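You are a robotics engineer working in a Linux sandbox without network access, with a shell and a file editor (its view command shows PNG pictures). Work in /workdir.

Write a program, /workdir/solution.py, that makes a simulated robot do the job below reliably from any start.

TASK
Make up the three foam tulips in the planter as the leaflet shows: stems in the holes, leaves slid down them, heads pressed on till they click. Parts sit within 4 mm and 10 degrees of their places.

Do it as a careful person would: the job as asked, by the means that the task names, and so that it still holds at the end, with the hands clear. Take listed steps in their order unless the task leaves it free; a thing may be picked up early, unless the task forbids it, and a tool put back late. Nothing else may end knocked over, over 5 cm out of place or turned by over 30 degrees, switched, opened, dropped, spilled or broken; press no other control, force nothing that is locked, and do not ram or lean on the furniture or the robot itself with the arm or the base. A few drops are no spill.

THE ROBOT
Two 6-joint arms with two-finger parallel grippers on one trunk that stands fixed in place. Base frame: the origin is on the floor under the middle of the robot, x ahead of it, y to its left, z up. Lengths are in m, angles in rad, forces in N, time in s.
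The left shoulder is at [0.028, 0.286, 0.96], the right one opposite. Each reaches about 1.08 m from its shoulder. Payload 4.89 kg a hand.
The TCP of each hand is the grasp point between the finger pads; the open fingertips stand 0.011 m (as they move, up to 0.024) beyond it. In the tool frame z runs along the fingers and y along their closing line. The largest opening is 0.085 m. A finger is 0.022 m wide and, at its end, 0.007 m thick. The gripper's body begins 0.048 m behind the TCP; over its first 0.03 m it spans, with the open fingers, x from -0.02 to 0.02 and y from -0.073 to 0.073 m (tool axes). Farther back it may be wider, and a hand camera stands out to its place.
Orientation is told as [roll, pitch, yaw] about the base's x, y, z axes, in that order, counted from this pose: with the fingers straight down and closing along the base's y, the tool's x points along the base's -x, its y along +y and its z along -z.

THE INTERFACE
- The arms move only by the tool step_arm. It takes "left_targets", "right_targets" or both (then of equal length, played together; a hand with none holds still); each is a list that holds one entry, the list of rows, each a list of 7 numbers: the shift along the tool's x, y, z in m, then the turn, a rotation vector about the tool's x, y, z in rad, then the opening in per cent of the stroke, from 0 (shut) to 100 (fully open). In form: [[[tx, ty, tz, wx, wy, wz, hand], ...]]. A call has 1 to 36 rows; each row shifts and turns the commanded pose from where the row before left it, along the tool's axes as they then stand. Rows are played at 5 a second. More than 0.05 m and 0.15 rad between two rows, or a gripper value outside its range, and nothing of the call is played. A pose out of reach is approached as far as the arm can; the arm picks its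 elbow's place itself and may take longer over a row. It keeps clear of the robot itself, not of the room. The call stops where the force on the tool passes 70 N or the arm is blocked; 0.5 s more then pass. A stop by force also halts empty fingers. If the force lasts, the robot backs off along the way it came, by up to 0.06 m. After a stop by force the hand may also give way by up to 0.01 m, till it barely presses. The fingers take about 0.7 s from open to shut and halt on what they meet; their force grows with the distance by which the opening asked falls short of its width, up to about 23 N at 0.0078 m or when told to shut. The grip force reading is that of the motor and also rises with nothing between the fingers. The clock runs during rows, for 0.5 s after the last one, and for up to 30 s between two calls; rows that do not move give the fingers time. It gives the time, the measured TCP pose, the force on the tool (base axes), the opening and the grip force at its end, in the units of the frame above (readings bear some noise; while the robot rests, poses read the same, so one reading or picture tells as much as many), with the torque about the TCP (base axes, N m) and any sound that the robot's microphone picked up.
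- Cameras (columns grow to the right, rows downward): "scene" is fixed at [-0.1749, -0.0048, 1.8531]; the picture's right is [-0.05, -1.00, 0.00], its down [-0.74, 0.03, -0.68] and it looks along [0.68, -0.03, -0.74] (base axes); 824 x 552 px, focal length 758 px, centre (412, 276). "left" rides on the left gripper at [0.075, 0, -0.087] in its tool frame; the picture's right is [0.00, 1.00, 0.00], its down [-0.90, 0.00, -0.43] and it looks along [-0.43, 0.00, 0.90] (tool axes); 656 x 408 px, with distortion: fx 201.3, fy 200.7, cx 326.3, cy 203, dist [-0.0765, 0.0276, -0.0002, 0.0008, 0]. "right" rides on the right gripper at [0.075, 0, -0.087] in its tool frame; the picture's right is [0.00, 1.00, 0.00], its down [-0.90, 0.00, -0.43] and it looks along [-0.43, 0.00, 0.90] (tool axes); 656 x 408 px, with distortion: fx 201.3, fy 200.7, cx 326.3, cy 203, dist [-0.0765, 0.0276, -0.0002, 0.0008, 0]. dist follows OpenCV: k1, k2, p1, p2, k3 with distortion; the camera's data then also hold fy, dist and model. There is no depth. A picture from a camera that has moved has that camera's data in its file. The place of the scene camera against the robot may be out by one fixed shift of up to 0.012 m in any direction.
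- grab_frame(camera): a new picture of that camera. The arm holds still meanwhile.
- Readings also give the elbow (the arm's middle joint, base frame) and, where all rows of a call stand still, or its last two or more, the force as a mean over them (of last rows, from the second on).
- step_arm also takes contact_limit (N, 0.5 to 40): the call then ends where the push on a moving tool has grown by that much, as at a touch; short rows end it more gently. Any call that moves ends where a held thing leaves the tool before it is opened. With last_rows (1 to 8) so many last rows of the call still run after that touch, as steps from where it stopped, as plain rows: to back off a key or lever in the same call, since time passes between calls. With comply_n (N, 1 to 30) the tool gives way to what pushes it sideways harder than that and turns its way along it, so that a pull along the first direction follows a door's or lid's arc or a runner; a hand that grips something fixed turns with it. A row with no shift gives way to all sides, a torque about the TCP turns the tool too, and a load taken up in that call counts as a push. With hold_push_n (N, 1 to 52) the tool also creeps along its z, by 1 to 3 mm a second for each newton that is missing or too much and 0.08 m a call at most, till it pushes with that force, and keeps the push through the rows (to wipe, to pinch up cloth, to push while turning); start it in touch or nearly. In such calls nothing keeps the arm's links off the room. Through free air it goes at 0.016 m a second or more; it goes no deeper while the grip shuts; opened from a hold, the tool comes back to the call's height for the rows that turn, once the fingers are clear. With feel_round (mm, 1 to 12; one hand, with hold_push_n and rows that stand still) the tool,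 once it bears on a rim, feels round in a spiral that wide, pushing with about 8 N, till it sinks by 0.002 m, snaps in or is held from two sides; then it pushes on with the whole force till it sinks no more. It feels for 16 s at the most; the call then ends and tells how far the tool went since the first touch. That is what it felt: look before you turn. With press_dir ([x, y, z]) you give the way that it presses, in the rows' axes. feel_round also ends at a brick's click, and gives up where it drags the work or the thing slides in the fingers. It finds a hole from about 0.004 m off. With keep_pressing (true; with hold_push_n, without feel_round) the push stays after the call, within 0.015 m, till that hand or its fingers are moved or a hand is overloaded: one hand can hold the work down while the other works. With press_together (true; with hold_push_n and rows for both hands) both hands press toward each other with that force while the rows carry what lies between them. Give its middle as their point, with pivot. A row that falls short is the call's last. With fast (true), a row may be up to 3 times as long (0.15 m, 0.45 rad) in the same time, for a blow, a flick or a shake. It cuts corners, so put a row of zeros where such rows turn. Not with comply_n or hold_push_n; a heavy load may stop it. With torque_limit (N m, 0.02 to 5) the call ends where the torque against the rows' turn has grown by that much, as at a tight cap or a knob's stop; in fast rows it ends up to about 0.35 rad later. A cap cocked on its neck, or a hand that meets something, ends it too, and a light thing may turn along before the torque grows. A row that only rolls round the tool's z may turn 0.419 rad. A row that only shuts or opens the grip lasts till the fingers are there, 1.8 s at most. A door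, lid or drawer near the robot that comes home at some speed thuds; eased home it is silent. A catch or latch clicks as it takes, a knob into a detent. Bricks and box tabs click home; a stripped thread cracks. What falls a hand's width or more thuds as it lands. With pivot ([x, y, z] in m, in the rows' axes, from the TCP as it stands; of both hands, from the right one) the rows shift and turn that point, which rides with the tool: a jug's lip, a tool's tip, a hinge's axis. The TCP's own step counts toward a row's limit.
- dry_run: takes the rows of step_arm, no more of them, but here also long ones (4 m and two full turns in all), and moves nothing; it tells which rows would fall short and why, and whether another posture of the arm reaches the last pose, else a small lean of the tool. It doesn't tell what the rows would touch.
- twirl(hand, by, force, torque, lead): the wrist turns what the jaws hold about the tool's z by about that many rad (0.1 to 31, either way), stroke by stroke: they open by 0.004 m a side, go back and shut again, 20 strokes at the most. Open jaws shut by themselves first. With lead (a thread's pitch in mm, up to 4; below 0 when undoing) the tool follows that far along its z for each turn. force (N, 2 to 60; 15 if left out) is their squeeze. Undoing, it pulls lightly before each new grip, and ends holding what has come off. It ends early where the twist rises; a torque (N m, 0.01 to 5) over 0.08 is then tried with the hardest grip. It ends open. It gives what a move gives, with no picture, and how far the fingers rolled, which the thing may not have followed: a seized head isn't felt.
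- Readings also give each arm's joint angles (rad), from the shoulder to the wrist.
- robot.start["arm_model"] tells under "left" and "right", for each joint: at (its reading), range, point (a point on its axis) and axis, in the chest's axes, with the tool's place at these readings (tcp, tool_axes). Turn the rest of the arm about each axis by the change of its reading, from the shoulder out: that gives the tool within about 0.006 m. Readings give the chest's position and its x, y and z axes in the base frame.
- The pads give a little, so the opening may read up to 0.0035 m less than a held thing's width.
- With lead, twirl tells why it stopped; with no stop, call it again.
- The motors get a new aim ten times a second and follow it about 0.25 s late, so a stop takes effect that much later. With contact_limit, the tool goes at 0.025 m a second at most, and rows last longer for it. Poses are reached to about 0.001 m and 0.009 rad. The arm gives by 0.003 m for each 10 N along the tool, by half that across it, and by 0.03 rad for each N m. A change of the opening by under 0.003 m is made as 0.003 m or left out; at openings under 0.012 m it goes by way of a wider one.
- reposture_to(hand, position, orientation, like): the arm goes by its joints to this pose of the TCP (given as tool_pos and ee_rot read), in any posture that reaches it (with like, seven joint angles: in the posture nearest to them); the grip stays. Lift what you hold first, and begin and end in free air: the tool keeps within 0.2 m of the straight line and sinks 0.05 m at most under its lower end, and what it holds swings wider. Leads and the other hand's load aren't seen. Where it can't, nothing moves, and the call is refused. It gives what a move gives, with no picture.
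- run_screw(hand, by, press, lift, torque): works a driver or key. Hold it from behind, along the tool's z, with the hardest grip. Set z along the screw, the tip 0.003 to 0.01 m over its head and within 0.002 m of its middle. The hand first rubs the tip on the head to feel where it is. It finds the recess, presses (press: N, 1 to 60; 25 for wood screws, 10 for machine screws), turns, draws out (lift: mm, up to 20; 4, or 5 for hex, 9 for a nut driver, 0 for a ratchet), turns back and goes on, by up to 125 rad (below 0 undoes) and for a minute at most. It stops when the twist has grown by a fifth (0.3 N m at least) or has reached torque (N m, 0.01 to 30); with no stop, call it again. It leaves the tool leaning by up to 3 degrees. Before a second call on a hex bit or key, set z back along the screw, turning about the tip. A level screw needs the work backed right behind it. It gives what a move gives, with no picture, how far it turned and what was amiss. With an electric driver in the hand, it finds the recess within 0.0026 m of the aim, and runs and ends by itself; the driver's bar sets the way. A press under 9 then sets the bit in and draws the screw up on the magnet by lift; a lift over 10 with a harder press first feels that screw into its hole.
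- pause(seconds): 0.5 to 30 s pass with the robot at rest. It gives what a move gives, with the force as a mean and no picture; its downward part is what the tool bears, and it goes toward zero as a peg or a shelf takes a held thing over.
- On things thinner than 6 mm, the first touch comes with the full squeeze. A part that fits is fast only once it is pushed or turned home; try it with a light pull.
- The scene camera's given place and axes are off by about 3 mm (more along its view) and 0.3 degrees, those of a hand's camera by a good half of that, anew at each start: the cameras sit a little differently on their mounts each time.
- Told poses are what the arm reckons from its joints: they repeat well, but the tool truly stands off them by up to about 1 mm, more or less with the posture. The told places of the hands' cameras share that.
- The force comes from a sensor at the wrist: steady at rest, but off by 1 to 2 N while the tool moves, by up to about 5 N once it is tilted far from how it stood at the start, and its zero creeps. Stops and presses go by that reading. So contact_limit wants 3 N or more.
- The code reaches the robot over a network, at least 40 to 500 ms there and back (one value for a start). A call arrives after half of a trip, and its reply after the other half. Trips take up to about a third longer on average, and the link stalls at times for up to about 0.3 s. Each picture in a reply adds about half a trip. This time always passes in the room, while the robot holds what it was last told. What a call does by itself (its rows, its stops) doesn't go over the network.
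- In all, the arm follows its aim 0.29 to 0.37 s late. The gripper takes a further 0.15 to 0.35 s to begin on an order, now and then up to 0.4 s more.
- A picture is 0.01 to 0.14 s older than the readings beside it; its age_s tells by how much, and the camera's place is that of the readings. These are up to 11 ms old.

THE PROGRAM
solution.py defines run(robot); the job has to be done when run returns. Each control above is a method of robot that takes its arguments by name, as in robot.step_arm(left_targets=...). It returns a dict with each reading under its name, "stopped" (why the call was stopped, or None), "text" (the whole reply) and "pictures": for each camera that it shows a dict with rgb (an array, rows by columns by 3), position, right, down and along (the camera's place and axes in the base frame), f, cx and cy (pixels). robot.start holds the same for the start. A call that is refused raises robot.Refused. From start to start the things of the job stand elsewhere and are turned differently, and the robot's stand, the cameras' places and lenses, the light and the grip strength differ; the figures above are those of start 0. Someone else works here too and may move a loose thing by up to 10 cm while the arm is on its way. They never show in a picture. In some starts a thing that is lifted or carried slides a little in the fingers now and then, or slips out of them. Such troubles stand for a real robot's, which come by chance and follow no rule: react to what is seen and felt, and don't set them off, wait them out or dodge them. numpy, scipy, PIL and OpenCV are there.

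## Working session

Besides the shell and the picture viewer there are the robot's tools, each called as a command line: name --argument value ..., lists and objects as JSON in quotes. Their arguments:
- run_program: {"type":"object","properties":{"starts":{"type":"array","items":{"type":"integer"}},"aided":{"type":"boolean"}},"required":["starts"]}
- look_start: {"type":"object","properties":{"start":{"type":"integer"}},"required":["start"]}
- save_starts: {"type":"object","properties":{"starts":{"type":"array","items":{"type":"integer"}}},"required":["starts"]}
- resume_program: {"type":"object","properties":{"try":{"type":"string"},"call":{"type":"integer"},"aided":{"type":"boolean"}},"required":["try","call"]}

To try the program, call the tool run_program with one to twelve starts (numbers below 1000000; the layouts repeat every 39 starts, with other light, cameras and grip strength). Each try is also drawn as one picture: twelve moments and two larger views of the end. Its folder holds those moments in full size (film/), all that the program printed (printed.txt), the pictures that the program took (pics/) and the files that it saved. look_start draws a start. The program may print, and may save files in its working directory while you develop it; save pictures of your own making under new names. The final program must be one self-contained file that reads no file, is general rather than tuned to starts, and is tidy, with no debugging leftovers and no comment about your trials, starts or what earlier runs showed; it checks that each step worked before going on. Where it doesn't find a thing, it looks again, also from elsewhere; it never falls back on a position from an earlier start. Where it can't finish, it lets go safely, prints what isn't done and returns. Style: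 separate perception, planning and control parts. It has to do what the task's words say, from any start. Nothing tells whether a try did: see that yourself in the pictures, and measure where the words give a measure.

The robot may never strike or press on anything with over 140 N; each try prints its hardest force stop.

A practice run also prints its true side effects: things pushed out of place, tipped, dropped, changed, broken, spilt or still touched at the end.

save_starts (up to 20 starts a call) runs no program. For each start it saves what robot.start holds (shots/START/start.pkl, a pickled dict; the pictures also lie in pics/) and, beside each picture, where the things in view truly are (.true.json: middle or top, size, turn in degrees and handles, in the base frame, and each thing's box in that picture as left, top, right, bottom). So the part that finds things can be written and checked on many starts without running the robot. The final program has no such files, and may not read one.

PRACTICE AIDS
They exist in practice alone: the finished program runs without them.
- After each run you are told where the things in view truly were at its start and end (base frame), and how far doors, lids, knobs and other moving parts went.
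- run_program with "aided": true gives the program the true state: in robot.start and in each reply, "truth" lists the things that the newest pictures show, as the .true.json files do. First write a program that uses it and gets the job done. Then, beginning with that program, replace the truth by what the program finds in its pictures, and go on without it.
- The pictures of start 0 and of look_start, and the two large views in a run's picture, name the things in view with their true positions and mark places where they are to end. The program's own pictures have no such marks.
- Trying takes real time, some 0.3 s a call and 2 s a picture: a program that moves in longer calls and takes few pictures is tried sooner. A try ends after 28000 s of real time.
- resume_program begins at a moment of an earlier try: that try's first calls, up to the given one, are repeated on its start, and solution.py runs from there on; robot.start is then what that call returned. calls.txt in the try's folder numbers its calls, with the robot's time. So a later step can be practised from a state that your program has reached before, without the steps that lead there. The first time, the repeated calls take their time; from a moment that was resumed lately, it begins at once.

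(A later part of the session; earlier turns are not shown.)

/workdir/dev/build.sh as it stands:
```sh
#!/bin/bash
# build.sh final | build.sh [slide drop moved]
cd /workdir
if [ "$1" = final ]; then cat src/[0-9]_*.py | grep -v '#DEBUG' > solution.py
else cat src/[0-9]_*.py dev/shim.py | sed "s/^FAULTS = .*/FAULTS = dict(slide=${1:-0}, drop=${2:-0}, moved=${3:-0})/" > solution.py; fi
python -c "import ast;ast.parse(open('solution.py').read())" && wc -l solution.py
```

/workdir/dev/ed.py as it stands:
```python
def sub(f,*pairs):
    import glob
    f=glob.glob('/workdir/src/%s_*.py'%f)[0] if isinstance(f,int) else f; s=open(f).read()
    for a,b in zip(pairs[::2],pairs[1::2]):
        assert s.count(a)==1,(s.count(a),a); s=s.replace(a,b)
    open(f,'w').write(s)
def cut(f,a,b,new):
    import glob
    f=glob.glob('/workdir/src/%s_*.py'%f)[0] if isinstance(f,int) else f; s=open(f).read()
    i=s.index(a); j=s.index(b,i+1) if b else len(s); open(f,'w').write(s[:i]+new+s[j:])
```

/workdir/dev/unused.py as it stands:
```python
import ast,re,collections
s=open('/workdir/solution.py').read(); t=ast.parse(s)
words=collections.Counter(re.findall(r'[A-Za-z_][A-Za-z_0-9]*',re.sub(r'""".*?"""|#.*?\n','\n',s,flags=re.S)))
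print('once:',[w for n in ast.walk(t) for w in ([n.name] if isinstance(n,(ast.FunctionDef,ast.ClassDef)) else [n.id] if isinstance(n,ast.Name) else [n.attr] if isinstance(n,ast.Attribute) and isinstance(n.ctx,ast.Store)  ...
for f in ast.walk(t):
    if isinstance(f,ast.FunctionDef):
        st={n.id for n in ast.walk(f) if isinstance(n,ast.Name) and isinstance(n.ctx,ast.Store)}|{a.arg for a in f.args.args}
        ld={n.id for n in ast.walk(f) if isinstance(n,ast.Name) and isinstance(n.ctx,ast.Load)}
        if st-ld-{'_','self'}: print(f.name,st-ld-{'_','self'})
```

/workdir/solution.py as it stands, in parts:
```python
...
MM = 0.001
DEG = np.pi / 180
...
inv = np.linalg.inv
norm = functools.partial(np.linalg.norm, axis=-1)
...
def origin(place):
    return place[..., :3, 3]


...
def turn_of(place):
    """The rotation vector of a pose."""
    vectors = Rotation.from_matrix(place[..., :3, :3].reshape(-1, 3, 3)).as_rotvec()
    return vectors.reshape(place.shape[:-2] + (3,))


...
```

```bash
cd /workdir; cat src/4_planning.py
```

```text
# =============================================================================
# Planning
# =============================================================================

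ROOMY = 20 * MM          # clearances are not measured beyond this
STANDOFF = 70 * MM       # how far before a grasp the hand stops for a last look
HOVER = 25 * MM          # how far over its socket a part is lined up
SLIP = 20 * MM           # how far a load may have slid down unnoticed
EYE = np.array([75, 0, -87]) * MM
PINCH_POINT = np.array([25, 0, 67]) * MM    # where a blade is pinched to turn a leaf
PINCH_GAP, PINCH_OPENING = 15 * MM, 36 * MM
PINCH_PLAY = 3.5 * DEG   # by how much a pinched leaf lags behind the fingers
TRUNK = Shape([('robot', box((-170, 180), (-560, 560), (0, 810))), ('robot', box((-140, -40), (-40, 40), (0, 1900)))])

# For each kind of part: the heights over its foot at which it may be held for fitting, and its width there.
GRIPS = {'stem': ((116 * MM, 100 * MM), 6 * MM), 'leaf': ((25 * MM, 31 * MM, 14 * MM), 19 * MM),
         **dict.fromkeys(HEADS, ((35 * MM,), 34.5 * MM))}


def opening_for(width):
    """The opening with which the fingers come to a thing of this width and leave it."""
    return np.clip(width + 12 * MM, 24 * MM, STROKE)


def squeeze_for(name, width):
    """The opening to ask for so as to hold a part firmly. The heads are soft and give a good deal."""
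    squeeze = width - (13 * MM if name in HEADS else 6.5 * MM)
    return squeeze * (squeeze > 5 * MM)


@dataclass
class Grasp:
    cost: float
    part: Thing
    tool: np.ndarray
    width: float

    @property
    def standoff(self):
        return self.tool @ rise(-STANDOFF)

    @property
    def load(self):
        place = inv(self.tool) @ self.part.place
        if self.part.name != 'leaf':    # The y of a round part is counted along the fingers' closing line.
            place = place @ spin(np.arctan2(-place[1, 0], place[1, 1]))
        return Load(self.part.name, self.part.shape, place, self.width, -self.tool[2, :3], place)


@dataclass(eq=False)
class Load(Thing):
    """A part in the fingers. Its poses, and where down was at the last look, are counted in the tool frame."""
    width: float
    down: np.ndarray
    expected: np.ndarray    # where to look for it next
    sure: bool = True
    felt: bool = False      # whether its height is known by touch
    failures: int = 0

    def lower(self, by):
        """Takes into account that its foot has been felt to be so much lower than was thought."""
        self.place = self.expected = (self.expected if self.name == 'stem' else self.place) @ rise(-by)
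        self.felt = True

    @property
    def release(self):
        """The opening that lets it go. A leaf held high up or across its blades would catch on a finger."""
        tips = inv(self.place) @ rise(fingertip(self.width))
        catches = self.name == 'leaf' and (tips[2, 3] > 19 * MM or abs(tips[0, 1]) > 0.5 or self.failures)
        return max(opening_for(self.width), 70 * MM if catches else 0)


class Bench:
    """Where everything is believed to be."""

    def __init__(self, table, leaflet, planter):
        self.table = Thing('table', TABLE, table)
        self.leaflet = Thing('leaflet', LEAFLET, leaflet)
        self.planter = Thing('planter', PLANTER, planter)
        self.holders, self.loose = [], []
        self.fitted = {}
        self.misses = []    # the tool poses of grasps that have failed
        self.surveyed = False

    def things(self, but=()):
        known = [self.leaflet, self.planter, *self.holders, *self.loose, *self.fitted.values()]
        return [thing for thing in known if thing not in but]

    def move_planter(self, place):
        for part in self.fitted.values():
            part.place = place @ inv(self.planter.place) @ part.place
        self.planter.place = place

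    def centre_on_leaves(self):
        """Trims the planter's position by its leaves, which mark the holes more exactly than the soil's outline."""
        if not self.wanted('leaf'):
            middle = np.mean([self.fitted['leaf', hole].middle for hole in range(3)], axis=0)
            shift = (middle - origin(self.planter.place)).clip(-1.5 * MM, 1.5 * MM)
            self.planter.place = pose([*shift[:2], 0]) @ self.planter.place

    def inside(self, points):
        """How far points lie within the table's edge."""
        return (np.array(TABLE_SIZE) / 2 - np.abs(apply(inv(self.table.place), points)[..., :2])).min(-1)

    def on_table(self, points):
        return self.inside(points) > 0

    def room_at(self, points, but=()):
        """About how far points lie from the nearest thing, or from the rim along the table's edge."""
        gaps = [thing.shape.distance(apply(inv(thing.place), points)) for thing in self.things(but)]
        return np.min([self.inside(points) - 15 * MM, *gaps], axis=0)

    def wanted(self, name):
        """The holes that still lack a part of this kind."""
        return [hole for kind, hole in STEPS if kind == name and (name, hole) not in self.fitted]

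    def open_holes(self, name):
        return [hole for hole in self.wanted(name) if name == 'stem' or ('stem', hole) in self.fitted]

    def seat(self, name, hole):
        """Where a part belongs."""
        mouth = hole_pose(self.planter.place, hole)
        if name == 'leaf':
            return mouth @ spin(LEAF_TURN)
        return mouth @ rise(-HOLE_DEPTHS[hole] + (0 if name == 'stem' else STEM_LENGTH - HEAD_SOCKET))

    def error(self, part, hole):
        """How far the middle of a fitted part is from where it belongs, and by how much it is turned."""
        seat = Thing(part.name, part.shape, self.seat(part.name, hole))
        return norm(part.middle - seat.middle), wrap(heading(part.place) - heading(seat.place), np.pi)

    def socket(self, name, hole):
        """The pose at which a part's foot enters, and how far in it is to be brought."""
        if name == 'stem':
            return hole_pose(self.planter.place, hole), HOLE_DEPTHS[hole]
        tip = origin(self.fitted['stem', hole].place @ rise(STEM_LENGTH))
        return at(tip, self.seat(name, hole)), 28 * MM if name == 'leaf' else HEAD_SOCKET


class ArmModel:
    """One arm's joints and links."""

    def __init__(self, start, side):
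        model = start['arm_model'][side]
        chest, tool = pose(start['chest position']), pose(model['tcp'])
        chest[:3, :3], tool[:3, :3] = np.transpose(start['chest axes']), np.transpose(model['tool_axes'])
        self.used = norm(model['axis']) > 0.5
        self.rest, self.limits = np.array(model['at'])[self.used], np.array(model['range'])[self.used]
        self.points = apply(chest, np.array(model['point'])[self.used])
        self.axes = (np.array(model['axis']) @ chest[:3, :3].T)[self.used]
        self.axes /= norm(self.axes)[:, None]
        self.tool = chest @ tool
        base, shoulder, elbow, wrist, knuckle, flange = self.points
        centre = flange + self.axes[5] * ((knuckle - flange) @ self.axes[5])
        links = [(0, base - 0.12 * Z, base, 2, 0.08), (1, shoulder, elbow + shoulder - base, 6, 0.075),
                 (2, elbow, wrist, 6, 0.062), (3, wrist, knuckle, 3, 0.062), (4, knuckle, centre, 2, 0.066)]
        self.ball_links = np.concatenate([[link] * count for link, _, _, count, _ in links])
        self.ball_points = np.concatenate([np.linspace(a, b, count) for _, a, b, count, _ in links])
        self.ball_radii = np.concatenate([[radius] * count for _, _, _, count, radius in links])
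        self.sense = self.axes[0, 2]    # the arms are mirror images, so their joints turn opposite ways
        self.parked = np.array([-100 * DEG, -0.25, 0.9, 0.65, np.pi / 2, 0])

    def motions(self, joints):
        moves = pose(self.points, self.axes * (joints - self.rest)[..., None]) @ pose(-self.points)
        for j in range(1, 6):
            moves[:, j] = moves[:, j - 1] @ moves[:, j]
        return moves

    def tools(self, joints):
        return self.motions(joints)[:, 5] @ self.tool

    def balls(self, joints):
        """The middles of the balls that stand for the links."""
        moves = self.motions(joints)[:, self.ball_links]
        return np.einsum('nbij,bj->nbi', moves[..., :3, :3], self.ball_points) + origin(moves)

    def solve(self, tools, joints=None):
        """Joint angles for tool poses, elbow up, and the strain of each posture (inf if out of reach)."""
        fresh = joints is None
        if fresh:
            out = origin(tools) - 0.24 * axis(tools) - self.points[0]
            joints = np.tile([0, 0.3, 1.5, 1.8, np.pi / 2, 0], (len(tools), 1))
            joints[:, 0] = self.sense * np.arctan2(out[:, 1], out[:, 0])
            twist = inv(self.tools(joints)) @ tools
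            joints[:, 5] = self.sense * np.arctan2(twist[:, 1, 0] - twist[:, 0, 1], twist[:, 0, 0] + twist[:, 1, 1])
        for _ in range(18 if fresh else 10):
            moves = self.motions(joints)
            now = moves[:, 5] @ self.tool
            axes = np.einsum('njab,jb->nja', moves[..., :3, :3], self.axes)
            points = np.einsum('njab,jb->nja', moves[..., :3, :3], self.points) + origin(moves)
            error = np.hstack([origin(tools) - origin(now), 0.3 * turn_of(tools @ inv(now))])
            slopes = np.concatenate([np.cross(axes, origin(now)[:, None] - points), 0.3 * axes], 2)
            damped = slopes @ slopes.transpose(0, 2, 1) + 3e-4 * np.eye(6)
            step = np.linalg.solve(damped, slopes @ error[..., None])[..., 0]
            joints = joints + step / np.maximum(1, 2 * np.abs(step).max(1, keepdims=True))
            joints[:, 2] = joints[:, 2].clip(0.2)
        if fresh:
            joints[:, 5] = wrap(joints[:, 5])
        slack = np.minimum(joints - self.limits[:, 0], self.limits[:, 1] - joints).min(1)
        strain = 3 * (ramp(joints[:, 2], 0.8, 0.25) + ramp(np.sin(joints[:, 4]), 0.6, 0.25) + ramp(slack, 0.35, 0.05))
        reached = (norm(error) < 1 * MM) & (slack > 0.04) & (np.sin(joints[:, 4]) > 0.2)
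        return joints, np.where(reached, strain, np.inf)


class Planner:
    """Finds poses and routes for one arm that keep clear of the bench, the wall and the rest of the robot."""

    def __init__(self, arm, other, bench):
        self.arm, self.other, self.bench, self.model = arm, other, bench, arm.model

    def clearance(self, tools, joints, gap, close=(), gone=(), load=None):
        """The room that is left about the hand, the arm and the load at each pose.

        The hand is meant to come near to the things in `close`, and those in `gone` will not be there.
        """
        bench, hand, radii = self.bench, gripper(gap), self.model.ball_radii
        corners, balls = apply(tools, np.vstack(hand.corners)), self.model.balls(joints)
        floor = TABLE_TOP - 8 * MM if bench.surveyed else TABLE_TOP + 0.16
        room = [corners[..., 2].min(1) - floor, (balls[:, 8:, 2] - radii[8:]).min(1) - TABLE_TOP - 20 * MM]
        for direction, beyond in enumerate((0.1, -5 * MM if bench.surveyed else -35 * MM)):
            along = bench.table.place[:3, direction]
            wall = along @ origin(bench.table.place) + TABLE_SIZE[direction] / 2 + beyond
            room += [wall - (corners @ along).max(1), wall - (balls @ along + radii).max(1) - 15 * MM]
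        room.append(TRUNK.distance(corners.reshape(-1, 3)).reshape(len(tools), -1).min(1) - 10 * MM)
        room.append((TRUNK.distance(balls[:, 8:].reshape(-1, 3)).reshape(len(tools), -1) - radii[8:]).min(1))

        others = np.vstack([self.other.model.balls(self.other.joints[None])[0],
                            apply(self.other.tool, np.outer([-0.03, -0.12], Z))])
        other_radii = np.append(radii, [0.085, 0.105]) + 20 * MM
        room.append((norm(balls[:, :, None] - others) - radii[:, None] - other_radii).min((1, 2)))

        things = [*bench.things([*close, *gone]), *close]
        clouds = [thing.cloud for thing in things]
        points, counts = np.vstack(clouds), [len(cloud) for cloud in clouds]
        margins = np.repeat([6 * MM * (thing is bench.leaflet) for thing in things], counts)
        scales = np.repeat([4 if thing in close else 1 for thing in things] + [1], counts + [len(others) + 12])
        tree = cKDTree(points)
        room.append((tree.query(balls, distance_upper_bound=0.15)[0] - radii).min(1) - 10 * MM)
        if load is not None:
            carried = apply(tools @ load.place, load.shape.cloud[::3])
            carried = np.hstack([carried, carried - SLIP * Z])
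            room += [tree.query(carried, distance_upper_bound=2 * ROOMY)[0].min(1) - 5 * MM,
                     carried[..., 2].min(1) - floor]
        room = np.minimum(np.min(room, axis=0), ROOMY)

        bounds = np.vstack(hand.corners)
        low, high = bounds.min(0) - ROOMY, bounds.max(0) + ROOMY
        for i in np.flatnonzero(room > 0):
            local = apply(inv(tools[i]), np.vstack([points, others, balls[i, :12]]))
            size = np.concatenate([margins, other_radii, radii[:12]])
            near = ((local > low - size[:, None]) & (local < high + size[:, None])).all(1)
            if near.any():
                room[i] = min(room[i], ((hand.distance(local[near]) - size[near]) * scales[near]).min())
        return room

    def rate(self, tools, stages, close=(), gone=(), load=None):
        """The cost of working at each tool pose. A stage is (shift in the base frame, way back along the tool, gap)."""
        joints, cost = self.model.solve(tools)
        cost += 0.15 * np.abs(joints - self.arm.joints)[:, 5]
        room = np.full(len(tools), ROOMY)
        for shift, back, gap in stages:
            live = np.flatnonzero(np.isfinite(cost) & (room > 0))
            if len(live):
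                moved = pose(shift) @ tools[live] @ rise(-back)
                there, strain = self.model.solve(moved, joints[live])
                cost[live] += np.where(np.isfinite(strain), 0, np.inf)
                room[live] = np.minimum(room[live], self.clearance(moved, there, gap, close, gone, load))
        return np.where(room > 0, cost + 12 * ramp(room, 11 * MM, 0) ** 2, np.inf)

    def rate_grasps(self, part, tools, width):
        """The cost of coming to a part at each tool pose, and of lifting it."""
        opening = opening_for(width)
        stages = ([(0 * Z, back * MM, opening) for back in (0, 15, 35, 70)]
                  + [(up * MM * Z, 0, opening) for up in (25, 60)])
        cost = self.rate(tools, stages, [part])
        for tool in self.bench.misses:
            change = inv(tool) @ tools
            cost += 5 * ((norm(origin(change)) < 15 * MM) & (norm(turn_of(change)) < 25 * DEG))
        return cost

    def grasps(self, part):
        """The grasps in which a part can go on to be fitted, grouped by how it then sits in the hand."""
        (heights, width), lying = GRIPS[part.name], is_lying(part.place)
        frame = part.place
        if part.name == 'leaf':
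            turns = np.array([0, 180, 90, 270, 75, 105, 255, 285]) * DEG
        else:
            turns = np.arange(0, 360, 15) * DEG
            frame = frame @ spin(np.arctan2(-frame[2, 1], -frame[2, 0]) if lying else 0)
        slants = np.array([40, 50, 60, 70, 80] if lying else [0, 15, 30, 45, 55]) * DEG
        turn, slant, height = every(turns, slants, heights)
        inset = np.where(slant > 35 * DEG, 9 * MM, 17 * MM)
        tips = frame @ rise(height) @ spin(turn) @ lean(-slant) @ DOWN @ rise(inset)
        tips = off_floor(tips, opening_for(width), part)

        spine = apply(inv(tips) @ frame @ rise(height), np.outer(np.arange(-20, 20) * MM, Z))
        bite = (on_pads(spine) > 0).sum(1) * MM
        keep = (bite > 5.5 * MM) & (tilt(tips @ DOWN) < 58 * DEG) & (np.abs(tips[:, 2, 1]) < 0.35)
        if part.name == 'leaf':
            # In the plane of its blades, a leaf can be held only from the side and low on its sleeve.
            edgewise = np.abs(np.sin(turn)) > 0.5
            keep &= np.where(slant > 35 * DEG, height < 20 * MM, (height > 20 * MM) & ~edgewise)
        tools, groups = tips @ rise(-fingertip(squeeze_for(part.name, width))), {}
        cost = (slant / (20 * DEG) + 2 * ramp(bite, 16 * MM, 6 * MM) + 5 * np.abs(tools[:, 2, 1])
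                + 0.3 * (height != heights[0]) + np.where(keep, 0, np.inf))
        if keep.any():
            cost[keep] += self.rate_grasps(part, tools[keep], width)
        for i in np.argsort(cost)[:np.isfinite(cost).sum()]:
            groups.setdefault((slant[i], height[i], round(turn[i] / DEG) % 180 * (part.name == 'leaf')),
                              Grasp(cost[i], part, tools[i], width))
        return list(groups.values())

    def holds(self, part):
        """Grasps at any spot and any way round, which do for carrying a part to another place."""
        cloud = part.cloud
        spine = np.outer([0.5, 1, 1.35, 1.5, 1.65], part.shape.middle)
        spots = apply(part.place, np.vstack([spine, max(probes(part.shape).values(), key=len)[:12]]))
        turn, slant, spot = every(range(0, 360, 15), (0, 20, 40), range(len(spots)))
        tips = pose(spots[spot]) @ spin(heading(part.place) + turn * DEG) @ lean(-slant * DEG) @ DOWN @ rise(12 * MM)
        tips = off_floor(tips, 0, part)
        centres, widths, cost = np.transpose([clasp(local) for local in apply(inv(tips), cloud)])
        tips = tips @ pose(np.outer(centres, Y))
        lever = norm((origin(tips @ rise(-12 * MM)) - part.middle)[:, :2])
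        cost += 3 + 3 * is_lying(part.place) + slant / 20 + lever / (8 * MM)
        if part.name == 'leaf' and not is_lying(part.place):
            # Gripped across its blades short of their tips, a leaf is squeezed out downward.
            cost += 15 * ((widths > 25 * MM) & (widths < 61 * MM))
        tools, classes = tips @ rise(-fingertip(squeeze_for(part.name, widths))), np.ceil(widths / (4 * MM)) * 4 * MM
        for width in np.unique(classes[np.isfinite(cost)]):
            chosen = np.isfinite(cost) & (classes == width)
            cost[chosen] += self.rate_grasps(part, tools[chosen], width)
        return [Grasp(cost[i], part, tools[i], widths[i]) for i in np.flatnonzero(np.isfinite(cost))]

    def nudge(self, part):
        """A way to push a lying part into the open with the shut fingertips, as (tool pose, shift), or None."""
        cloud, best = part.cloud, (np.inf, None)
        turn, slant, bank, aside = every(range(0, 360, 90), (0, 20), (0, -20, 20), (0, -6, 6))
        attitudes = (pose(np.outer(aside * MM, Y)) @ spin(turn * DEG) @ lean(-slant * DEG)
                     @ pose(turn=np.outer(bank * DEG, X)))
        for course in spin(heading(part.place @ lean(-np.pi / 2)) + np.arange(0, 360, 30) * DEG):
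            way = np.outer(np.arange(0, 0.11, 0.01), course[:3, 0])
            room = np.array([self.bench.room_at(cloud + shift, [part]) for shift in way])
            free = np.cumprod(room.min(1) > min(room[0].min(), 6 * MM) - 1 * MM)
            worth = room.clip(max=60 * MM).mean(1) - 0.05 * norm(way)
            gains = (worth - worth[0]) * free
            if gains.max() > 3 * MM:
                tips = at([*part.middle[:2], TABLE_TOP], course) @ attitudes @ DOWN
                tools = rise(1 * MM) @ off_floor(tips, 0, part) @ rise(-fingertip(0))
                for _ in range(25):
                    touching = [gripper(0).distance(points).min() < 4 * MM for points in apply(inv(tools), cloud)]
                    tools = pose(-0.4 * np.outer(touching, way[1])) @ tools
                shift = way[gains.argmax()] + way[1] / 2
                stages = [(share * shift, back, 0) for share in (0, 0.5, 1) for back in (0, 35 * MM)]
                lever = norm(origin(tools @ rise(fingertip(0))) - part.middle) + 3 * MM * np.abs(aside)
                cost = (slant + np.abs(bank)) / 20 + (lever - 3 * gains.max()) / (15 * MM)
                cost += self.rate(tools, stages, gone=[part])
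                best = min(best, (cost.min(), (tools[cost.argmin()], shift)), key=first)
        return best[1]

    def placing(self, load, gone=()):
        """The best hole for a load and the best turn about it, as (cost, hole, turn)."""
        best = (np.inf, None, None)
        turns = np.arange(0, 360, 180 if load.name == 'leaf' else 15) * DEG
        for hole in self.bench.open_holes(load.name):
            socket, depth = self.bench.socket(load.name, hole)
            stages = ([(0 * Z, back * MM, load.release) for back in (0, 20, 50)]
                      + [(up * Z, 0, load.width) for up in (depth, depth + HOVER)])
            close = [self.bench.fitted['stem', hole]] if load.name != 'stem' else []
            cost = self.rate(socket @ rise(-depth) @ spin(turns) @ inv(load.place), stages, close, gone)
            if cost.min() < best[0] - 0.5:
                best = (cost.min(), hole, turns[cost.argmin()])
        return best

    def plan(self, part):
        """The best grasp for bringing a part to its place, as (cost, grasp); the cost is inf if there is none."""
        best = (np.inf, None)
        for grasp in self.grasps(part):
            if grasp.cost < best[0] - 0.5:
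                cost = grasp.cost + self.placing(grasp.load, [part])[0]
                if cost < best[0] and self.can_come_to(grasp):
                    best = (cost, grasp)
        return best

    def can_come_to(self, grasp):
        return self.route(grasp.standoff, gap=opening_for(grasp.width)) is not None

    def crowding(self, clouds):
        """The cost of leaving each cloud of points on the table: it should be free, inward and near the planter."""
        bench = self.bench
        room = cKDTree(np.vstack([thing.cloud for thing in bench.things()])[:, :2]).query(clouds[..., :2])[0].min(1)
        edge = bench.inside(clouds).min(1)
        away = norm(clouds.mean(1) - origin(bench.planter.place))
        cost = 8 * ramp(room, 0.09, 0.01) + 3 * ramp(edge, 0.13, 0.04) + 4 * away
        return np.where(np.minimum(room, edge) > 20 * MM, cost, np.inf)

    def resting_places(self, load):
        """Ways to leave the load on the table, best first, as (tool pose, pose in which the part comes to rest).

        A stem is laid down, or leant over so that it falls the right way. Other parts are rather stood up.
        """
        spots = apply(self.bench.table.place, box(np.arange(-0.4, 0.41, 0.02), np.arange(-0.15, 0.14, 0.02), [0]))
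        chosen, hanging = [], self.arm.tool @ load.place
        for spot in spots[np.argsort(self.crowding(spots[:, None]))]:
            if len(chosen) < 10 and all(norm(spot - other) > 0.05 for other in chosen):
                chosen.append(spot)
        if load.name == 'stem':
            ways = [(lean(side * 90 * DEG), -side * short * DEG, short / 8) for side in (1, -1) for short in (0, 35)]
        else:
            ways = [(np.eye(4), 0, 0)] + [(at(0 * Z, hanging), 0, 6)] * bool(is_lying(hanging))
        stages = [(0 * Z, back * MM, load.release) for back in (0, 30, 70)] + [(60 * MM * Z, 0, load.width)]
        found = []
        for (attitude, short, extra), spot in itertools.product(ways, chosen):
            rests = spin(np.arange(0, 360, 20) * DEG) @ attitude @ pose(-load.shape.middle)
            rests = pose(spot) @ rise(-apply(rests[0], load.shape.cloud)[:, 2].min()) @ rests
            tools = rests @ lean(short) @ inv(load.place)
            slant = tilt(tools[0] @ DOWN)
            if slant < 85 * DEG:
                # A lying part is best taken up again if its top points toward the robot.
                costs = 3 * axis(rests) @ self.bench.table.place[:3, 1]
                costs += self.crowding(apply(rests, load.shape.cloud[::5])) + self.rate(tools, stages)
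                best = costs.argmin()
                found.append((costs[best] + extra + 8 * ramp(slant, 45 * DEG, 80 * DEG), tools[best], rests[best]))
        return [(tool, rest) for cost, tool, rest in sorted(found, key=first) if np.isfinite(cost)]

    def pinch(self, leaf, turn):
        """A tool pose whose fingers, as they close round a blade of a fitted leaf, turn the leaf by `turn`."""
        side, slant, flip = every((0, 180), (0, 15, 30, 45), (0, 180)) * DEG
        tools = (leaf.place @ spin(turn + side) @ pose(PINCH_POINT) @ lean(slant) @ spin(flip) @ DOWN
                 @ rise(3 * MM - fingertip(PINCH_GAP)))
        stages = [(0 * Z, back * MM, gap) for back in (0, 20, 50) for gap in (PINCH_GAP, PINCH_OPENING)]
        cost = self.rate(tools, stages, gone=[leaf]) + slant / (30 * DEG)
        return tools[cost.argmin()] if np.isfinite(cost.min()) else None

    def thumb(self, head):
        """A tool pose whose shut fingertips stand on a fitted head."""
        top = origin(head.place @ rise(HEAD_HEIGHT))
        tools = pose(top) @ spin(np.arange(0, 360, 15) * DEG) @ DOWN @ rise(-fingertip(0))
        cost = self.rate(tools, [(up * MM * Z, 0, 0) for up in (-4, 50)], gone=[head])
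        return tools[cost.argmin()] if np.isfinite(cost.min()) else None

    def finger_room(self, opening):
        """The nearest pose back along the tool at which the empty fingers meet nothing on their way to an opening."""
        tools = self.arm.tool @ rise(-np.arange(0, 0.13, 0.02))
        cost = self.rate(tools, [(0 * Z, 0, gap) for gap in np.linspace(self.arm.gap, opening, 5)])
        return tools[np.isfinite(cost).argmax()]

    def viewpoints(self, target, distance, toward, facing=None):
        """Tool poses whose camera looks at `target` about in the direction `toward`, best first."""
        turn, slant, far = every(np.arange(0, 360, 15) * DEG, np.arange(-15, 50, 10) * DEG, (1, 1.25))
        sight = np.array([-0.25, 0, 0.968])
        tools = pose(target) @ spin(turn) @ lean(-slant) @ DOWN @ pose(-EYE - np.outer(distance * far, sight))
        cost = np.arccos((tools[:, :3, :3] @ sight @ toward / norm(toward)).clip(-1, 1)) / (8 * DEG) + 6 * (far - 1)
        if facing is not None:
            cost += np.abs(wrap(turn - facing)) / (25 * DEG)
        cost += self.rate(tools, [(0 * Z, 0, self.arm.gap), (0 * Z, -20 * MM, self.arm.gap)], load=self.arm.load)
        return [tools[i] for i in np.argsort(cost)[:5] if np.isfinite(cost[i])]

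    def route(self, goal, joints=None, gap=None):
        """Legs of tool poses that lead to `goal`: up, across and down. None if there is no way."""
        start, now, load, gap = self.arm.tool, self.arm.joints, self.arm.load, gap or self.arm.gap
        last = self.model.solve(goal[None])[0][0] if joints is None else joints
        ends = np.array([start, goal])
        need = min(12 * MM, self.clearance(ends, np.array([now, last]), gap, load=load).min() - 2 * MM)
        levels = TABLE_TOP + np.array([0, 15, 19, 23, 27, 31, 35, 40, 48]) / 100
        inward = (self.model.points[0] - origin(ends)) * (1, 1, 0)
        for wide, level, straight in itertools.product(dict.fromkeys([12 * MM, need]), levels, (True, False)):
            lifts = (level - ends[:, 2, 3]).clip(0)
            raised = rise(lifts) @ ends
            too_far = ~np.isfinite(self.model.solve(raised, np.array([now, last]))[1])
            raised = pose(0.6 * inward * (lifts * too_far)[:, None]) @ raised
            (begin, end), strain = self.model.solve(raised, np.array([now, last]))
            if not np.isfinite(strain[lifts > 0]).all():
                continue
            count = int(max(norm(origin(raised[1]) - origin(raised[0])) / 0.02, np.abs(end - begin).max() / 0.07)) + 2
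            seeds = np.linspace(begin, end, count)
            across = self.model.tools(seeds)
            if straight:
                across = at(np.linspace(*origin(raised), count), across)
            across[[0, -1]] = raised
            up, down = between(start, raised[0], 8), between(raised[1], goal, 8)
            path = np.concatenate([up, across, down])
            seeds = np.concatenate([np.linspace(now, begin, 8), seeds, np.linspace(end, last, 8)])
            found, strain = self.model.solve(path, seeds)
            if np.isfinite(strain[9:-9]).all() and np.abs(np.diff(found, axis=0)).max() < 0.3:
                room = self.clearance(path, found, gap, load=load)
                if room.min() > need and room[8:-8].min() > wide:
                    return [up, across, down]
        return None


def on_pads(points):
    """How far within the outline of the pads points lie, counted from the middle of the fingertips."""
    return np.minimum(11 * MM - np.abs(points[..., 0]), PAD_LENGTH / 2 - np.abs(points[..., 2] + PAD_LENGTH / 2))


def clasp(points):
    """How the fingers would close on a part's points, as (middle, width, cost).

    The two contacts should face each other and lie well within the pads, or the part spins out.
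    """
    held, wider = points[on_pads(points) > 2 * MM], points[on_pads(points) > -2 * MM]
    if len(held) > 10:
        low, high = held[:, 1].min(), held[:, 1].max()
        near, far = held[held[:, 1] < low + 1.2 * MM], held[held[:, 1] > high - 1.2 * MM]
        skew = norm(near[:, None, ::2] - far[:, ::2]).min() / (high - low + 1 * MM)
        if skew < 0.25 and np.ptp(wider[:, 1]) < min(high - low + 2 * MM, STROKE - 10 * MM):
            within = min(on_pads(near).max(), on_pads(far).max())
            return (low + high) / 2, high - low, 15 * skew + 6 * ramp(within, 7 * MM, 2 * MM)
    return 0, 0, np.inf


def off_floor(tips, opening, part):
    """Raises poses of the middle of the fingertips till the fingers are clear of what a part rests on."""
    lowest = part.cloud[:, 2].min()
    floor = lowest if is_lying(part.place) and lowest > TABLE_TOP + 6 * MM else TABLE_TOP
    corners = box((-11 * MM, 11 * MM), np.array([-1, 1]) * (opening / 2 + 7 * MM), [0])
    return rise((floor + 1 * MM - apply(tips, corners)[..., 2].min(1)).clip(0)) @ tips
```

```bash
cd /workdir; python - <<'E'
import sys
sys.path.insert(0,'dev')
from ed import *
sub(4, """            change = inv(tool) @ tools
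            cost += 5 * ((norm(origin(change)) < 15 * MM) & (norm(turn_of(change)) < 25 * DEG))
""", """            change = inv(tool) @ tools
            same_way_round = (norm(origin(change)) < 30 * MM) & (np.abs(change[:, 1, 1]) > 0.9)
            cost += 3 * same_way_round + 3 * ((norm(origin(change)) < 15 * MM) & (norm(turn_of(change)) < 25 * DEG))
""")
E
dev/build.sh final; awk 'length>120' solution.py; python dev/unused.py; grep -n "log(\|DEBUG\|traceback\|open(" solution.py; head -60 solution.py; cp -r src src_039; cp solution.py dev/final_039.py
```

```text
2187 solution.py
once: ['Exception', 'ValueError', 'filter', 'tuple', 'reversed']
344:        self.chroma = np.log(smooth[..., ::2] / smooth[..., 1:2])
"""Make up three foam tulips in their planter, as the leaflet shows.

The parts of this file, in order: geometry, the kit and the hand, perception,
planning, control, and the job that ties them together. Poses are 4x4 matrices
in the base frame and may be stacked; lengths are in m and angles in rad.
"""
import contextlib
import functools
import itertools
import operator
from dataclasses import dataclass

import cv2
import numpy as np
from scipy.optimize import least_squares
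from scipy.spatial import ConvexHull, cKDTree
from scipy.spatial.transform import Rotation

# =============================================================================
# Geometry
# =============================================================================

MM = 0.001
DEG = np.pi / 180
X, Y, Z = np.eye(3)
inv = np.linalg.inv
norm = functools.partial(np.linalg.norm, axis=-1)
first = operator.itemgetter(0)


def pose(position=(0, 0, 0), turn=(0, 0, 0)):
    """The pose with this position and rotation vector."""
    position, turn = np.broadcast_arrays(np.asarray(position, float), np.asarray(turn, float))
    stack = position.shape[:-1]
    out = np.zeros(stack + (4, 4))
    out[..., :3, :3] = Rotation.from_rotvec(turn.reshape(-1, 3).copy()).as_matrix().reshape(stack + (3, 3))
    out[..., :3, 3] = position
    out[..., 3, 3] = 1
    return out


def rise(height):
    return pose(np.multiply.outer(height, Z))


def spin(angle):
    return pose(turn=np.multiply.outer(angle, Z))


def lean(angle):
    return pose(turn=np.multiply.outer(angle, Y))


def origin(place):
    return place[..., :3, 3]


def axis(place):
    return place[..., :3, 2]
```

```bash
cd /workdir; cat src/3_perception.py | head -330
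```

```text
# =============================================================================
# Perception
# =============================================================================

def band(value, low, high, soft):
    return ramp(value, low - soft, low) * ramp(value, high + soft, high)


# How well a pixel fits each colour, from 0 to 1. `red` and `blue` are the logarithms of R/G and B/G
# less those of the table top, and `light` is the brightness over that of the table top.
COLOURS = {
    'table': lambda red, blue, light: ramp(red - blue, 0.1, 0.04) * ramp(blue, -0.15, -0.08) * ramp(light, 0.35, 0.5),
    'soil': lambda red, blue, light: band(red, -0.14, 0.04, 0.07) * band(blue, -0.8, -0.48, 0.15),
    'green': lambda red, blue, light: ramp(red, -0.1, -0.2) * ramp(blue, -0.15, -0.35),
    'wood': lambda red, blue, light: band(red, 0.22, 0.55, 0.07) * band(blue, -0.6, -0.22, 0.07),
    'pink': lambda red, blue, light: ramp(red, 0.12, 0.2) * ramp(blue + 0.2 * red, -0.15, -0.08),
    'yellow': lambda red, blue, light: ramp(red, 0.02, 0.15) * ramp(blue, -0.6, -0.9),
    'white': lambda red, blue, light: (band(red, 0.04, 0.15, 0.06) * band(blue, -0.32, -0.1, 0.06)
                                       * ramp(light, 0.2, 0.35)),
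    'pale': lambda red, blue, light: (band(red, -0.07, 0.08, 0.06) * band(blue, -0.4, -0.14, 0.08)
                                      * ramp(light, 0.25, 0.5)),
}
LIGHT_COLOURS = ('table', 'white', 'pale')
CROSS = cv2.getStructuringElement(cv2.MORPH_CROSS, (3, 3))


class Camera:
    """What is learnt of one camera: how it truly sits on its mount, and its colour cast."""

    def __init__(self):
        self.seat = np.eye(4)
        self.cast = np.array([-0.05, 0.05])


class View:
    """One picture, freed of lens distortion. `own` lists what rides with the camera: the hand and its load."""

    def __init__(self, picture, camera, own=()):
        self.camera, self.own = camera, own
        self.told = told_pose(picture)
        self.focal = np.array([picture['f'], picture.get('fy', picture['f'])])
        self.centre = np.array([picture['cx'], picture['cy']])
        self.rgb = np.asarray(picture['rgb'], np.float32)
        self.size = self.rgb.shape[1::-1]
        self.inside = np.ones(self.rgb.shape[:2], np.float32)
        if picture.get('dist') is not None:
            lens = np.array([[self.focal[0], 0, self.centre[0]], [0, self.focal[1], self.centre[1]], [0, 0, 1]])
            maps = cv2.initUndistortRectifyMap(lens, np.asarray(picture['dist'], float), None, lens, self.size,
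                                               cv2.CV_32FC1)
            self.rgb = cv2.remap(self.rgb, *maps, cv2.INTER_CUBIC).clip(0, 255)
            self.inside = cv2.remap(self.inside, *maps, cv2.INTER_NEAREST)
        smooth = cv2.GaussianBlur(self.rgb, (0, 0), 0.6) + 6
        self.chroma = np.log(smooth[..., ::2] / smooth[..., 1:2])
        self.light = smooth.max(-1) / np.percentile(smooth[..., 1], 75)
        self.glare = ramp(smooth[..., 1], 238, 254)
        self.colour_maps = {}

    @property
    def place(self):
        return self.told @ self.camera.seat

    def project(self, points):
        """The pixels of points in the base frame; those behind the camera land far outside."""
        place = self.place
        local = (points - origin(place)) @ place[:3, :3]
        return local[..., :2] / np.maximum(local[..., 2:], 3 * MM) * self.focal + self.centre

    def rays(self, pixels):
        flat = (pixels - self.centre) / self.focal
        return np.concatenate([flat, np.ones_like(flat[..., :1])], -1) @ self.place[:3, :3].T

    def colour(self, name):
        key = (name, *self.camera.cast)
        if key not in self.colour_maps:
            red, blue = np.moveaxis(self.chroma - self.camera.cast.astype(np.float32), -1, 0)
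            fits = COLOURS[name](red, blue, self.light)
            if name in LIGHT_COLOURS:
                fits += (0.5 - fits) * self.glare
            if name == 'green':
                # A thin stem that is blurred into the table behind it shows only a tinge.
                tinge = ramp(red, -0.04, -0.09) * ramp(blue, -0.03, -0.08)
                fits = np.maximum(fits, tinge * ramp(cv2.blur(blue, (7, 7)), -0.2, -0.12))
            self.colour_maps[key] = fits * self.inside
        return self.colour_maps[key]

    def cover(self, things):
        """1 where these things show in the picture, with a small margin."""
        mask = np.zeros(self.size[::-1], np.uint8)
        for thing in things:
            for corners in thing.shape.corners:
                points = apply(thing.place, corners)
                if ((points - origin(self.place)) @ axis(self.place)).max() > 25 * MM:
                    pixels = self.project(points).clip(-2e4, 2e4).round().astype(np.int32)
                    cv2.fillConvexPoly(mask, cv2.convexHull(pixels), 1)
        return cv2.dilate(mask, np.ones((3, 3))).astype(np.float32)

    def clear(self):
        """1 where the picture shows the room and not the own hand."""
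        return self.inside * (1 - self.cover(self.own))

    def hides(self, points, things):
        """Which of the points lie behind the own hand or one of the things."""
        eye = origin(self.place)
        rays = points - eye
        hidden = np.zeros(len(points), bool)
        for thing in [*things, *self.own]:
            nearest = np.clip(rays @ (thing.middle - eye) / (rays * rays).sum(1), 0, 1)[:, None] * rays + eye
            if len(points) and norm(nearest - thing.middle).min() < thing.shape.radius:
                local = inv(thing.place)
                hits = thing.shape.hits(apply(local, eye[None])[0], rays @ local[:3, :3].T)
                hidden |= ((hits > 0) & (hits < 0.995)).any(1)
        return hidden


def told_pose(picture):
    place = pose(picture['position'])
    place[:3, :3] = np.column_stack([picture['right'], picture['down'], picture['along']])
    return place


def sample(image, pixels):
    """The image's values at a 2-D array of pixels; 0 outside."""
    return cv2.remap(image, pixels.clip(-1e4, 1e4).astype(np.float32), None, cv2.INTER_LINEAR)


# --- Large things, found on maps of a level plane ------------------------------------------------

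class Grid:
    """A level grid of points about a pose, onto which pictures are laid."""

    def __init__(self, place, reach, cell):
        self.place, self.cell = place, cell
        self.half = round(reach / cell)
        steps = np.arange(-self.half, self.half + 1) * cell
        self.points = apply(place, np.stack([*np.meshgrid(steps, steps), np.zeros((len(steps),) * 2)], -1))

    def votes(self, views, colour, ignore=()):
        """For each view and cell: 1 if it has the colour, -1 if not, 0 if it is not seen."""
        votes = []
        for view in views:
            seen = view.clear * (1 - view.cover(ignore))
            votes.append(sample((2 * view.colour(colour) - 1) * seen, view.project(self.points)))
        return np.array(votes)

    def best_rectangle(self, evidence, size, border, turns):
        """The pose of the rectangle with most evidence in it and least around it, and its score."""
        inner, outer = [tuple(2 * round((side / 2 + more) / self.cell) + 1 for side in size) for more in (0, border)]
        best = (-np.inf, None)
        for turn in turns:
            matrix = cv2.getRotationMatrix2D((self.half, self.half), turn / DEG, 1)
            turned = cv2.warpAffine(evidence, matrix, evidence.shape)
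            within, total = [cv2.boxFilter(turned, -1, k, normalize=False, borderType=cv2.BORDER_CONSTANT)
                             for k in (inner, outer)]
            _, score, _, cell = cv2.minMaxLoc((2 * within - total) / np.prod(outer))
            if score > best[0]:
                best = (score, self.place @ spin(turn) @ pose([*(np.array(cell) - self.half) * self.cell, 0]))
        return best[1], best[0]


def find_planter(views, near, reach, ignore=()):
    """The planter's pose but for a half turn, from its soil, and how well that fits."""
    grid = Grid(pose([*near[:2], TABLE_TOP + SOIL_HEIGHT]), reach, 3 * MM)
    votes = grid.votes(views, 'soil', ignore)
    evidence = (votes.sum(0) / np.maximum(np.abs(votes).sum(0), min(len(views), 2)) + 0.6).astype(np.float32)
    place, score = grid.best_rectangle(evidence, (0.155, 0.065), 12 * MM, np.arange(0, 180, 3) * DEG)
    return rise(-SOIL_HEIGHT) @ place, score


def learn_cast(views, middle, reach):
    """Takes each camera's colour cast from the table top, the bluest wide surface about `middle`."""
    grid = Grid(pose([*middle[:2], TABLE_TOP]), reach, 4 * MM)
    for camera in {view.camera for view in views}:
        found = []
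        for view in (view for view in views if view.camera is camera):
            pixels = view.project(grid.points)
            usable = sample(view.clear * band(view.light, 0.6, 3, 0.01) * (1 - view.glare), pixels) > 0.99
            found.append(sample(cv2.blur(view.chroma, (3, 3)), pixels)[usable])
        found = np.vstack(found)
        if len(found) > 1500:
            blueness = found[:, 1] - found[:, 0]
            camera.cast = np.median(found[(blueness > np.percentile(blueness, 65)) & (found[:, 1] > -0.1)], axis=0)


def find_table(views, planter):
    """The pose of the table top, with y toward the wall behind it."""
    grid = Grid(pose([*origin(planter)[:2], TABLE_TOP]), 0.9, 6 * MM)
    votes = grid.votes(views, 'table')
    evidence = np.where(votes > 0, votes, 0.4 * votes).sum(0).clip(-0.5, 1)
    place, _ = grid.best_rectangle(evidence, TABLE_SIZE, 50 * MM, np.arange(180) * DEG)
    return place if place[:3, 1] @ origin(place) > 0 else place @ spin(np.pi)


def find_leaflet(views, table):
    """The leaflet's pose: it stands along the wall, where its panel best covers the table."""
    across, up = np.random.default_rng(0).uniform((-0.24, -0.028), (0.24, 0.12), (2000, 2)).T
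    on_panel = (np.abs(across) < 0.21) & (up > 0)
    probes = np.column_stack([across, np.where(up > 0, up / 2, up), np.maximum(up, 0) * 0.866])
    maps = [(view.colour('table') - 0.5) * view.clear for view in views]

    def score(places):
        points = apply(places, probes)
        seen = sum(sample(bare, view.project(points)) for view, bare in zip(views, maps))
        return seen @ np.where(on_panel, -1, 1)

    place = table
    for tries in (box(range(-260, 260, 8), range(-60, 70, 5), [0]),
                  box(range(-8, 9, 2), range(-9, 10), np.arange(-3, 3.1, 0.5))):
        places = place @ pose(tries * (MM, MM, 0), tries * (0, 0, DEG))
        place = places[np.concatenate([score(batch) for batch in np.array_split(places, 50)]).argmax()]
    return place


def find_holders(views, table, ignore):
    """The stem rack and the boards."""
    holders = []
    rack, board = ('rack', RACK, (0.168, 0.056), RACK_HEIGHT), ('board', BOARD, (0.168, 0.07), 10 * MM)
    for name, shape, size, height in (rack, board, board):
        grid = Grid(table @ rise(height), 0.52, 3 * MM)
        votes = grid.votes(views, 'wood', [*ignore, *holders])
        evidence = (votes.sum(0) / np.maximum(np.abs(votes).sum(0), 1) + 0.3).astype(np.float32)
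        place, _ = grid.best_rectangle(evidence, size, 6 * MM, np.arange(0, 180, 2) * DEG)
        holders.append(Thing(name, shape, rise(-height) @ place))
    return holders


# --- Exact poses, from outlines ------------------------------------------------------------------

def outline(view, shape, place, others):
    """Points on the shape's visible colour borders, their outward normals in the picture and their colours."""
    points, normals, pieces = [], [], []
    for piece, corners in enumerate(shape.corners):
        corners = apply(place, corners)
        pixels = view.project(corners).clip(-2e3, 2e3)
        ring = cv2.convexHull(pixels.astype(np.float32), returnPoints=False).ravel()
        ring = np.append(ring, ring[0])
        sides = np.diff(pixels[ring], axis=0)
        lengths = np.append(0, np.cumsum(norm(sides)))
        marks = np.arange(0.7, lengths[-1], 1.5 + lengths[-1] / 150)
        side = sides[np.searchsorted(lengths, marks) - 1]
        points.append(np.column_stack([np.interp(marks, lengths, corners[ring, k]) for k in range(3)]))
        normals.append(side[:, ::-1] * (1, -1) / norm(side)[:, None])
        pieces.append(np.full(len(marks), piece))
    points, normals, pieces = map(np.concatenate, (points, normals, pieces))
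    pixels, local, colours = view.project(points), inv(place), shape.colours[pieces]
    eye = apply(local, origin(view.place)[None])[0]
    keep = ((pixels > 4) & (pixels < np.subtract(view.size, 5))).all(1)
    for offset in (-0.3, 0.8):
        hits = shape.hits(eye, view.rays(pixels + offset * normals) @ local[:3, :3].T)
        same = np.isfinite(hits.min(1)) & (shape.colours[hits.argmin(1)] == colours)
        keep &= same if offset < 0 else ~same
    keep[keep] = ~view.hides(points[keep], others)
    return points[keep], normals[keep], colours[keep]


def find_edges(view, pixels, normals, colours, reach):
    """For each outline point, how far along its normal the picture's edge lies, and how sure that is."""
    steps = np.arange(-2 * reach - 6, 2 * reach + 7) / 2
    lines = pixels[:, None] + steps[:, None] * normals[:, None]
    rgb = sample(view.rgb, lines)
    own = np.zeros(lines.shape[:2], np.float32)
    for colour in set(colours):
        own[colours == colour] = sample(view.colour(colour), lines[colours == colour])

    def shifted(values, by):
        return values[:, 6 + by:values.shape[1] - 6 + by]

    before, slope, after = [norm(shifted(rgb, k + 1) - shifted(rgb, k - 1)) for k in (-1, 0, 1)]
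    within = np.maximum(shifted(own, -2), np.maximum(shifted(own, -3), shifted(own, -4)))
    beyond = (shifted(own, 3) + shifted(own, 5)) / 2
    contrast = slope / (shifted(rgb, 0).mean(-1) + 30)
    sure = contrast / (contrast + 0.06) * (0.15 + 0.85 * within) * (1 - 0.75 * beyond)
    sure *= (slope >= before) & (slope > after)
    best = np.arange(len(pixels)), np.argmax(sure / (1 + (steps[6:-6] / reach) ** 2), axis=1)
    bend = np.maximum(2 * slope - before - after, 1e-6)[best]
    return steps[6:-6][best[1]] + np.clip((after - before)[best] / (4 * bend), -0.3, 0.3), sure[best]


def fit(shape, place, views, freedom, frame=None, others=(), reach=6):
    """Moves a pose till the shape's outline lies on the pictures' edges.

    `freedom` holds how far it may plausibly shift along and turn about the axes of `frame`, and `reach`
    how many pixels it may be out. Returns the pose and the share of its outline that was found.
    """
    frame = pose(origin(place)) if frame is None else frame
    freedom, change = np.asarray(freedom, float), np.zeros(6)
    for slack in (reach, reach * 0.7, max(reach / 3, 3), 3, 2, 2):
        now = frame @ pose(change[:3], change[3:]) @ inv(frame) @ place
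        matrix, vector = np.eye(6), -change / freedom
        found, total = 0, 0
        for view in views:
            points, normals, colours = outline(view, shape, now, others)
            if len(points) < 6:
                continue
            pixels = view.project(points)
            miss, sure = find_edges(view, pixels, normals, colours, int(np.ceil(slack)))
            moves = [np.broadcast_to(a, points.shape) for a in frame[:3, :3].T]
            moves += [np.cross(a, points - origin(frame)) for a in frame[:3, :3].T]
            slopes = np.column_stack([((view.project(points + 1e-5 * move) - pixels) * normals).sum(1) * 1e5
                                      for move in moves]) * freedom
            blur = np.hypot(0.5, 0.4 * MM * view.focal[0] / norm(points - origin(view.place)))
            weight = sure ** 2 / (1 + (miss / (blur * slack / 2)) ** 2) / blur ** 2 * min(0.6, 40 / len(points))
            # An outline that is too wide or too narrow all round says nothing of the pose.
            evenly = weight / (weight.sum() + 4)
            matrix += (slopes.T * weight) @ (slopes - evenly @ slopes)
            vector += (slopes.T * weight) @ (miss - evenly @ miss)
            found += (ramp(sure, 0.1, 0.35) * ramp(np.abs(miss) / blur, 2.5, 1.5)).sum()
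            total += len(points)
        change += np.linalg.solve(matrix, vector) * freedom
    return frame @ pose(change[:3], change[3:]) @ inv(frame) @ place, found / (total + 8)


# --- The planter ---------------------------------------------------------------------------------

def hole_pose(planter, hole):
    """The mouth of a hole, counted from 0 to 2."""
    return planter @ pose([(hole - 1) * HOLE_SPACING, 0, SOIL_HEIGHT])


def find_hole(view, mouth, others):
    """The middle of the dark spot of an empty hole near the pose `mouth`, or None."""
    grid = Grid(mouth @ rise(-2 * MM), 12 * MM, 0.3 * MM)
    pixels = view.project(grid.points)
    if sample(view.clear, pixels).min() < 0.5 or view.hides(origin(mouth @ rise(4 * MM))[None], others)[0]:
        return None
    green = sample(view.rgb[..., 1], pixels)
    dark = 1 - green / max(np.median(green), 1)
    smooth = cv2.GaussianBlur(dark, (0, 0), 5)
    _, depth, _, cell = cv2.minMaxLoc(smooth)
    spot = grid.points[cell[::-1]]
```

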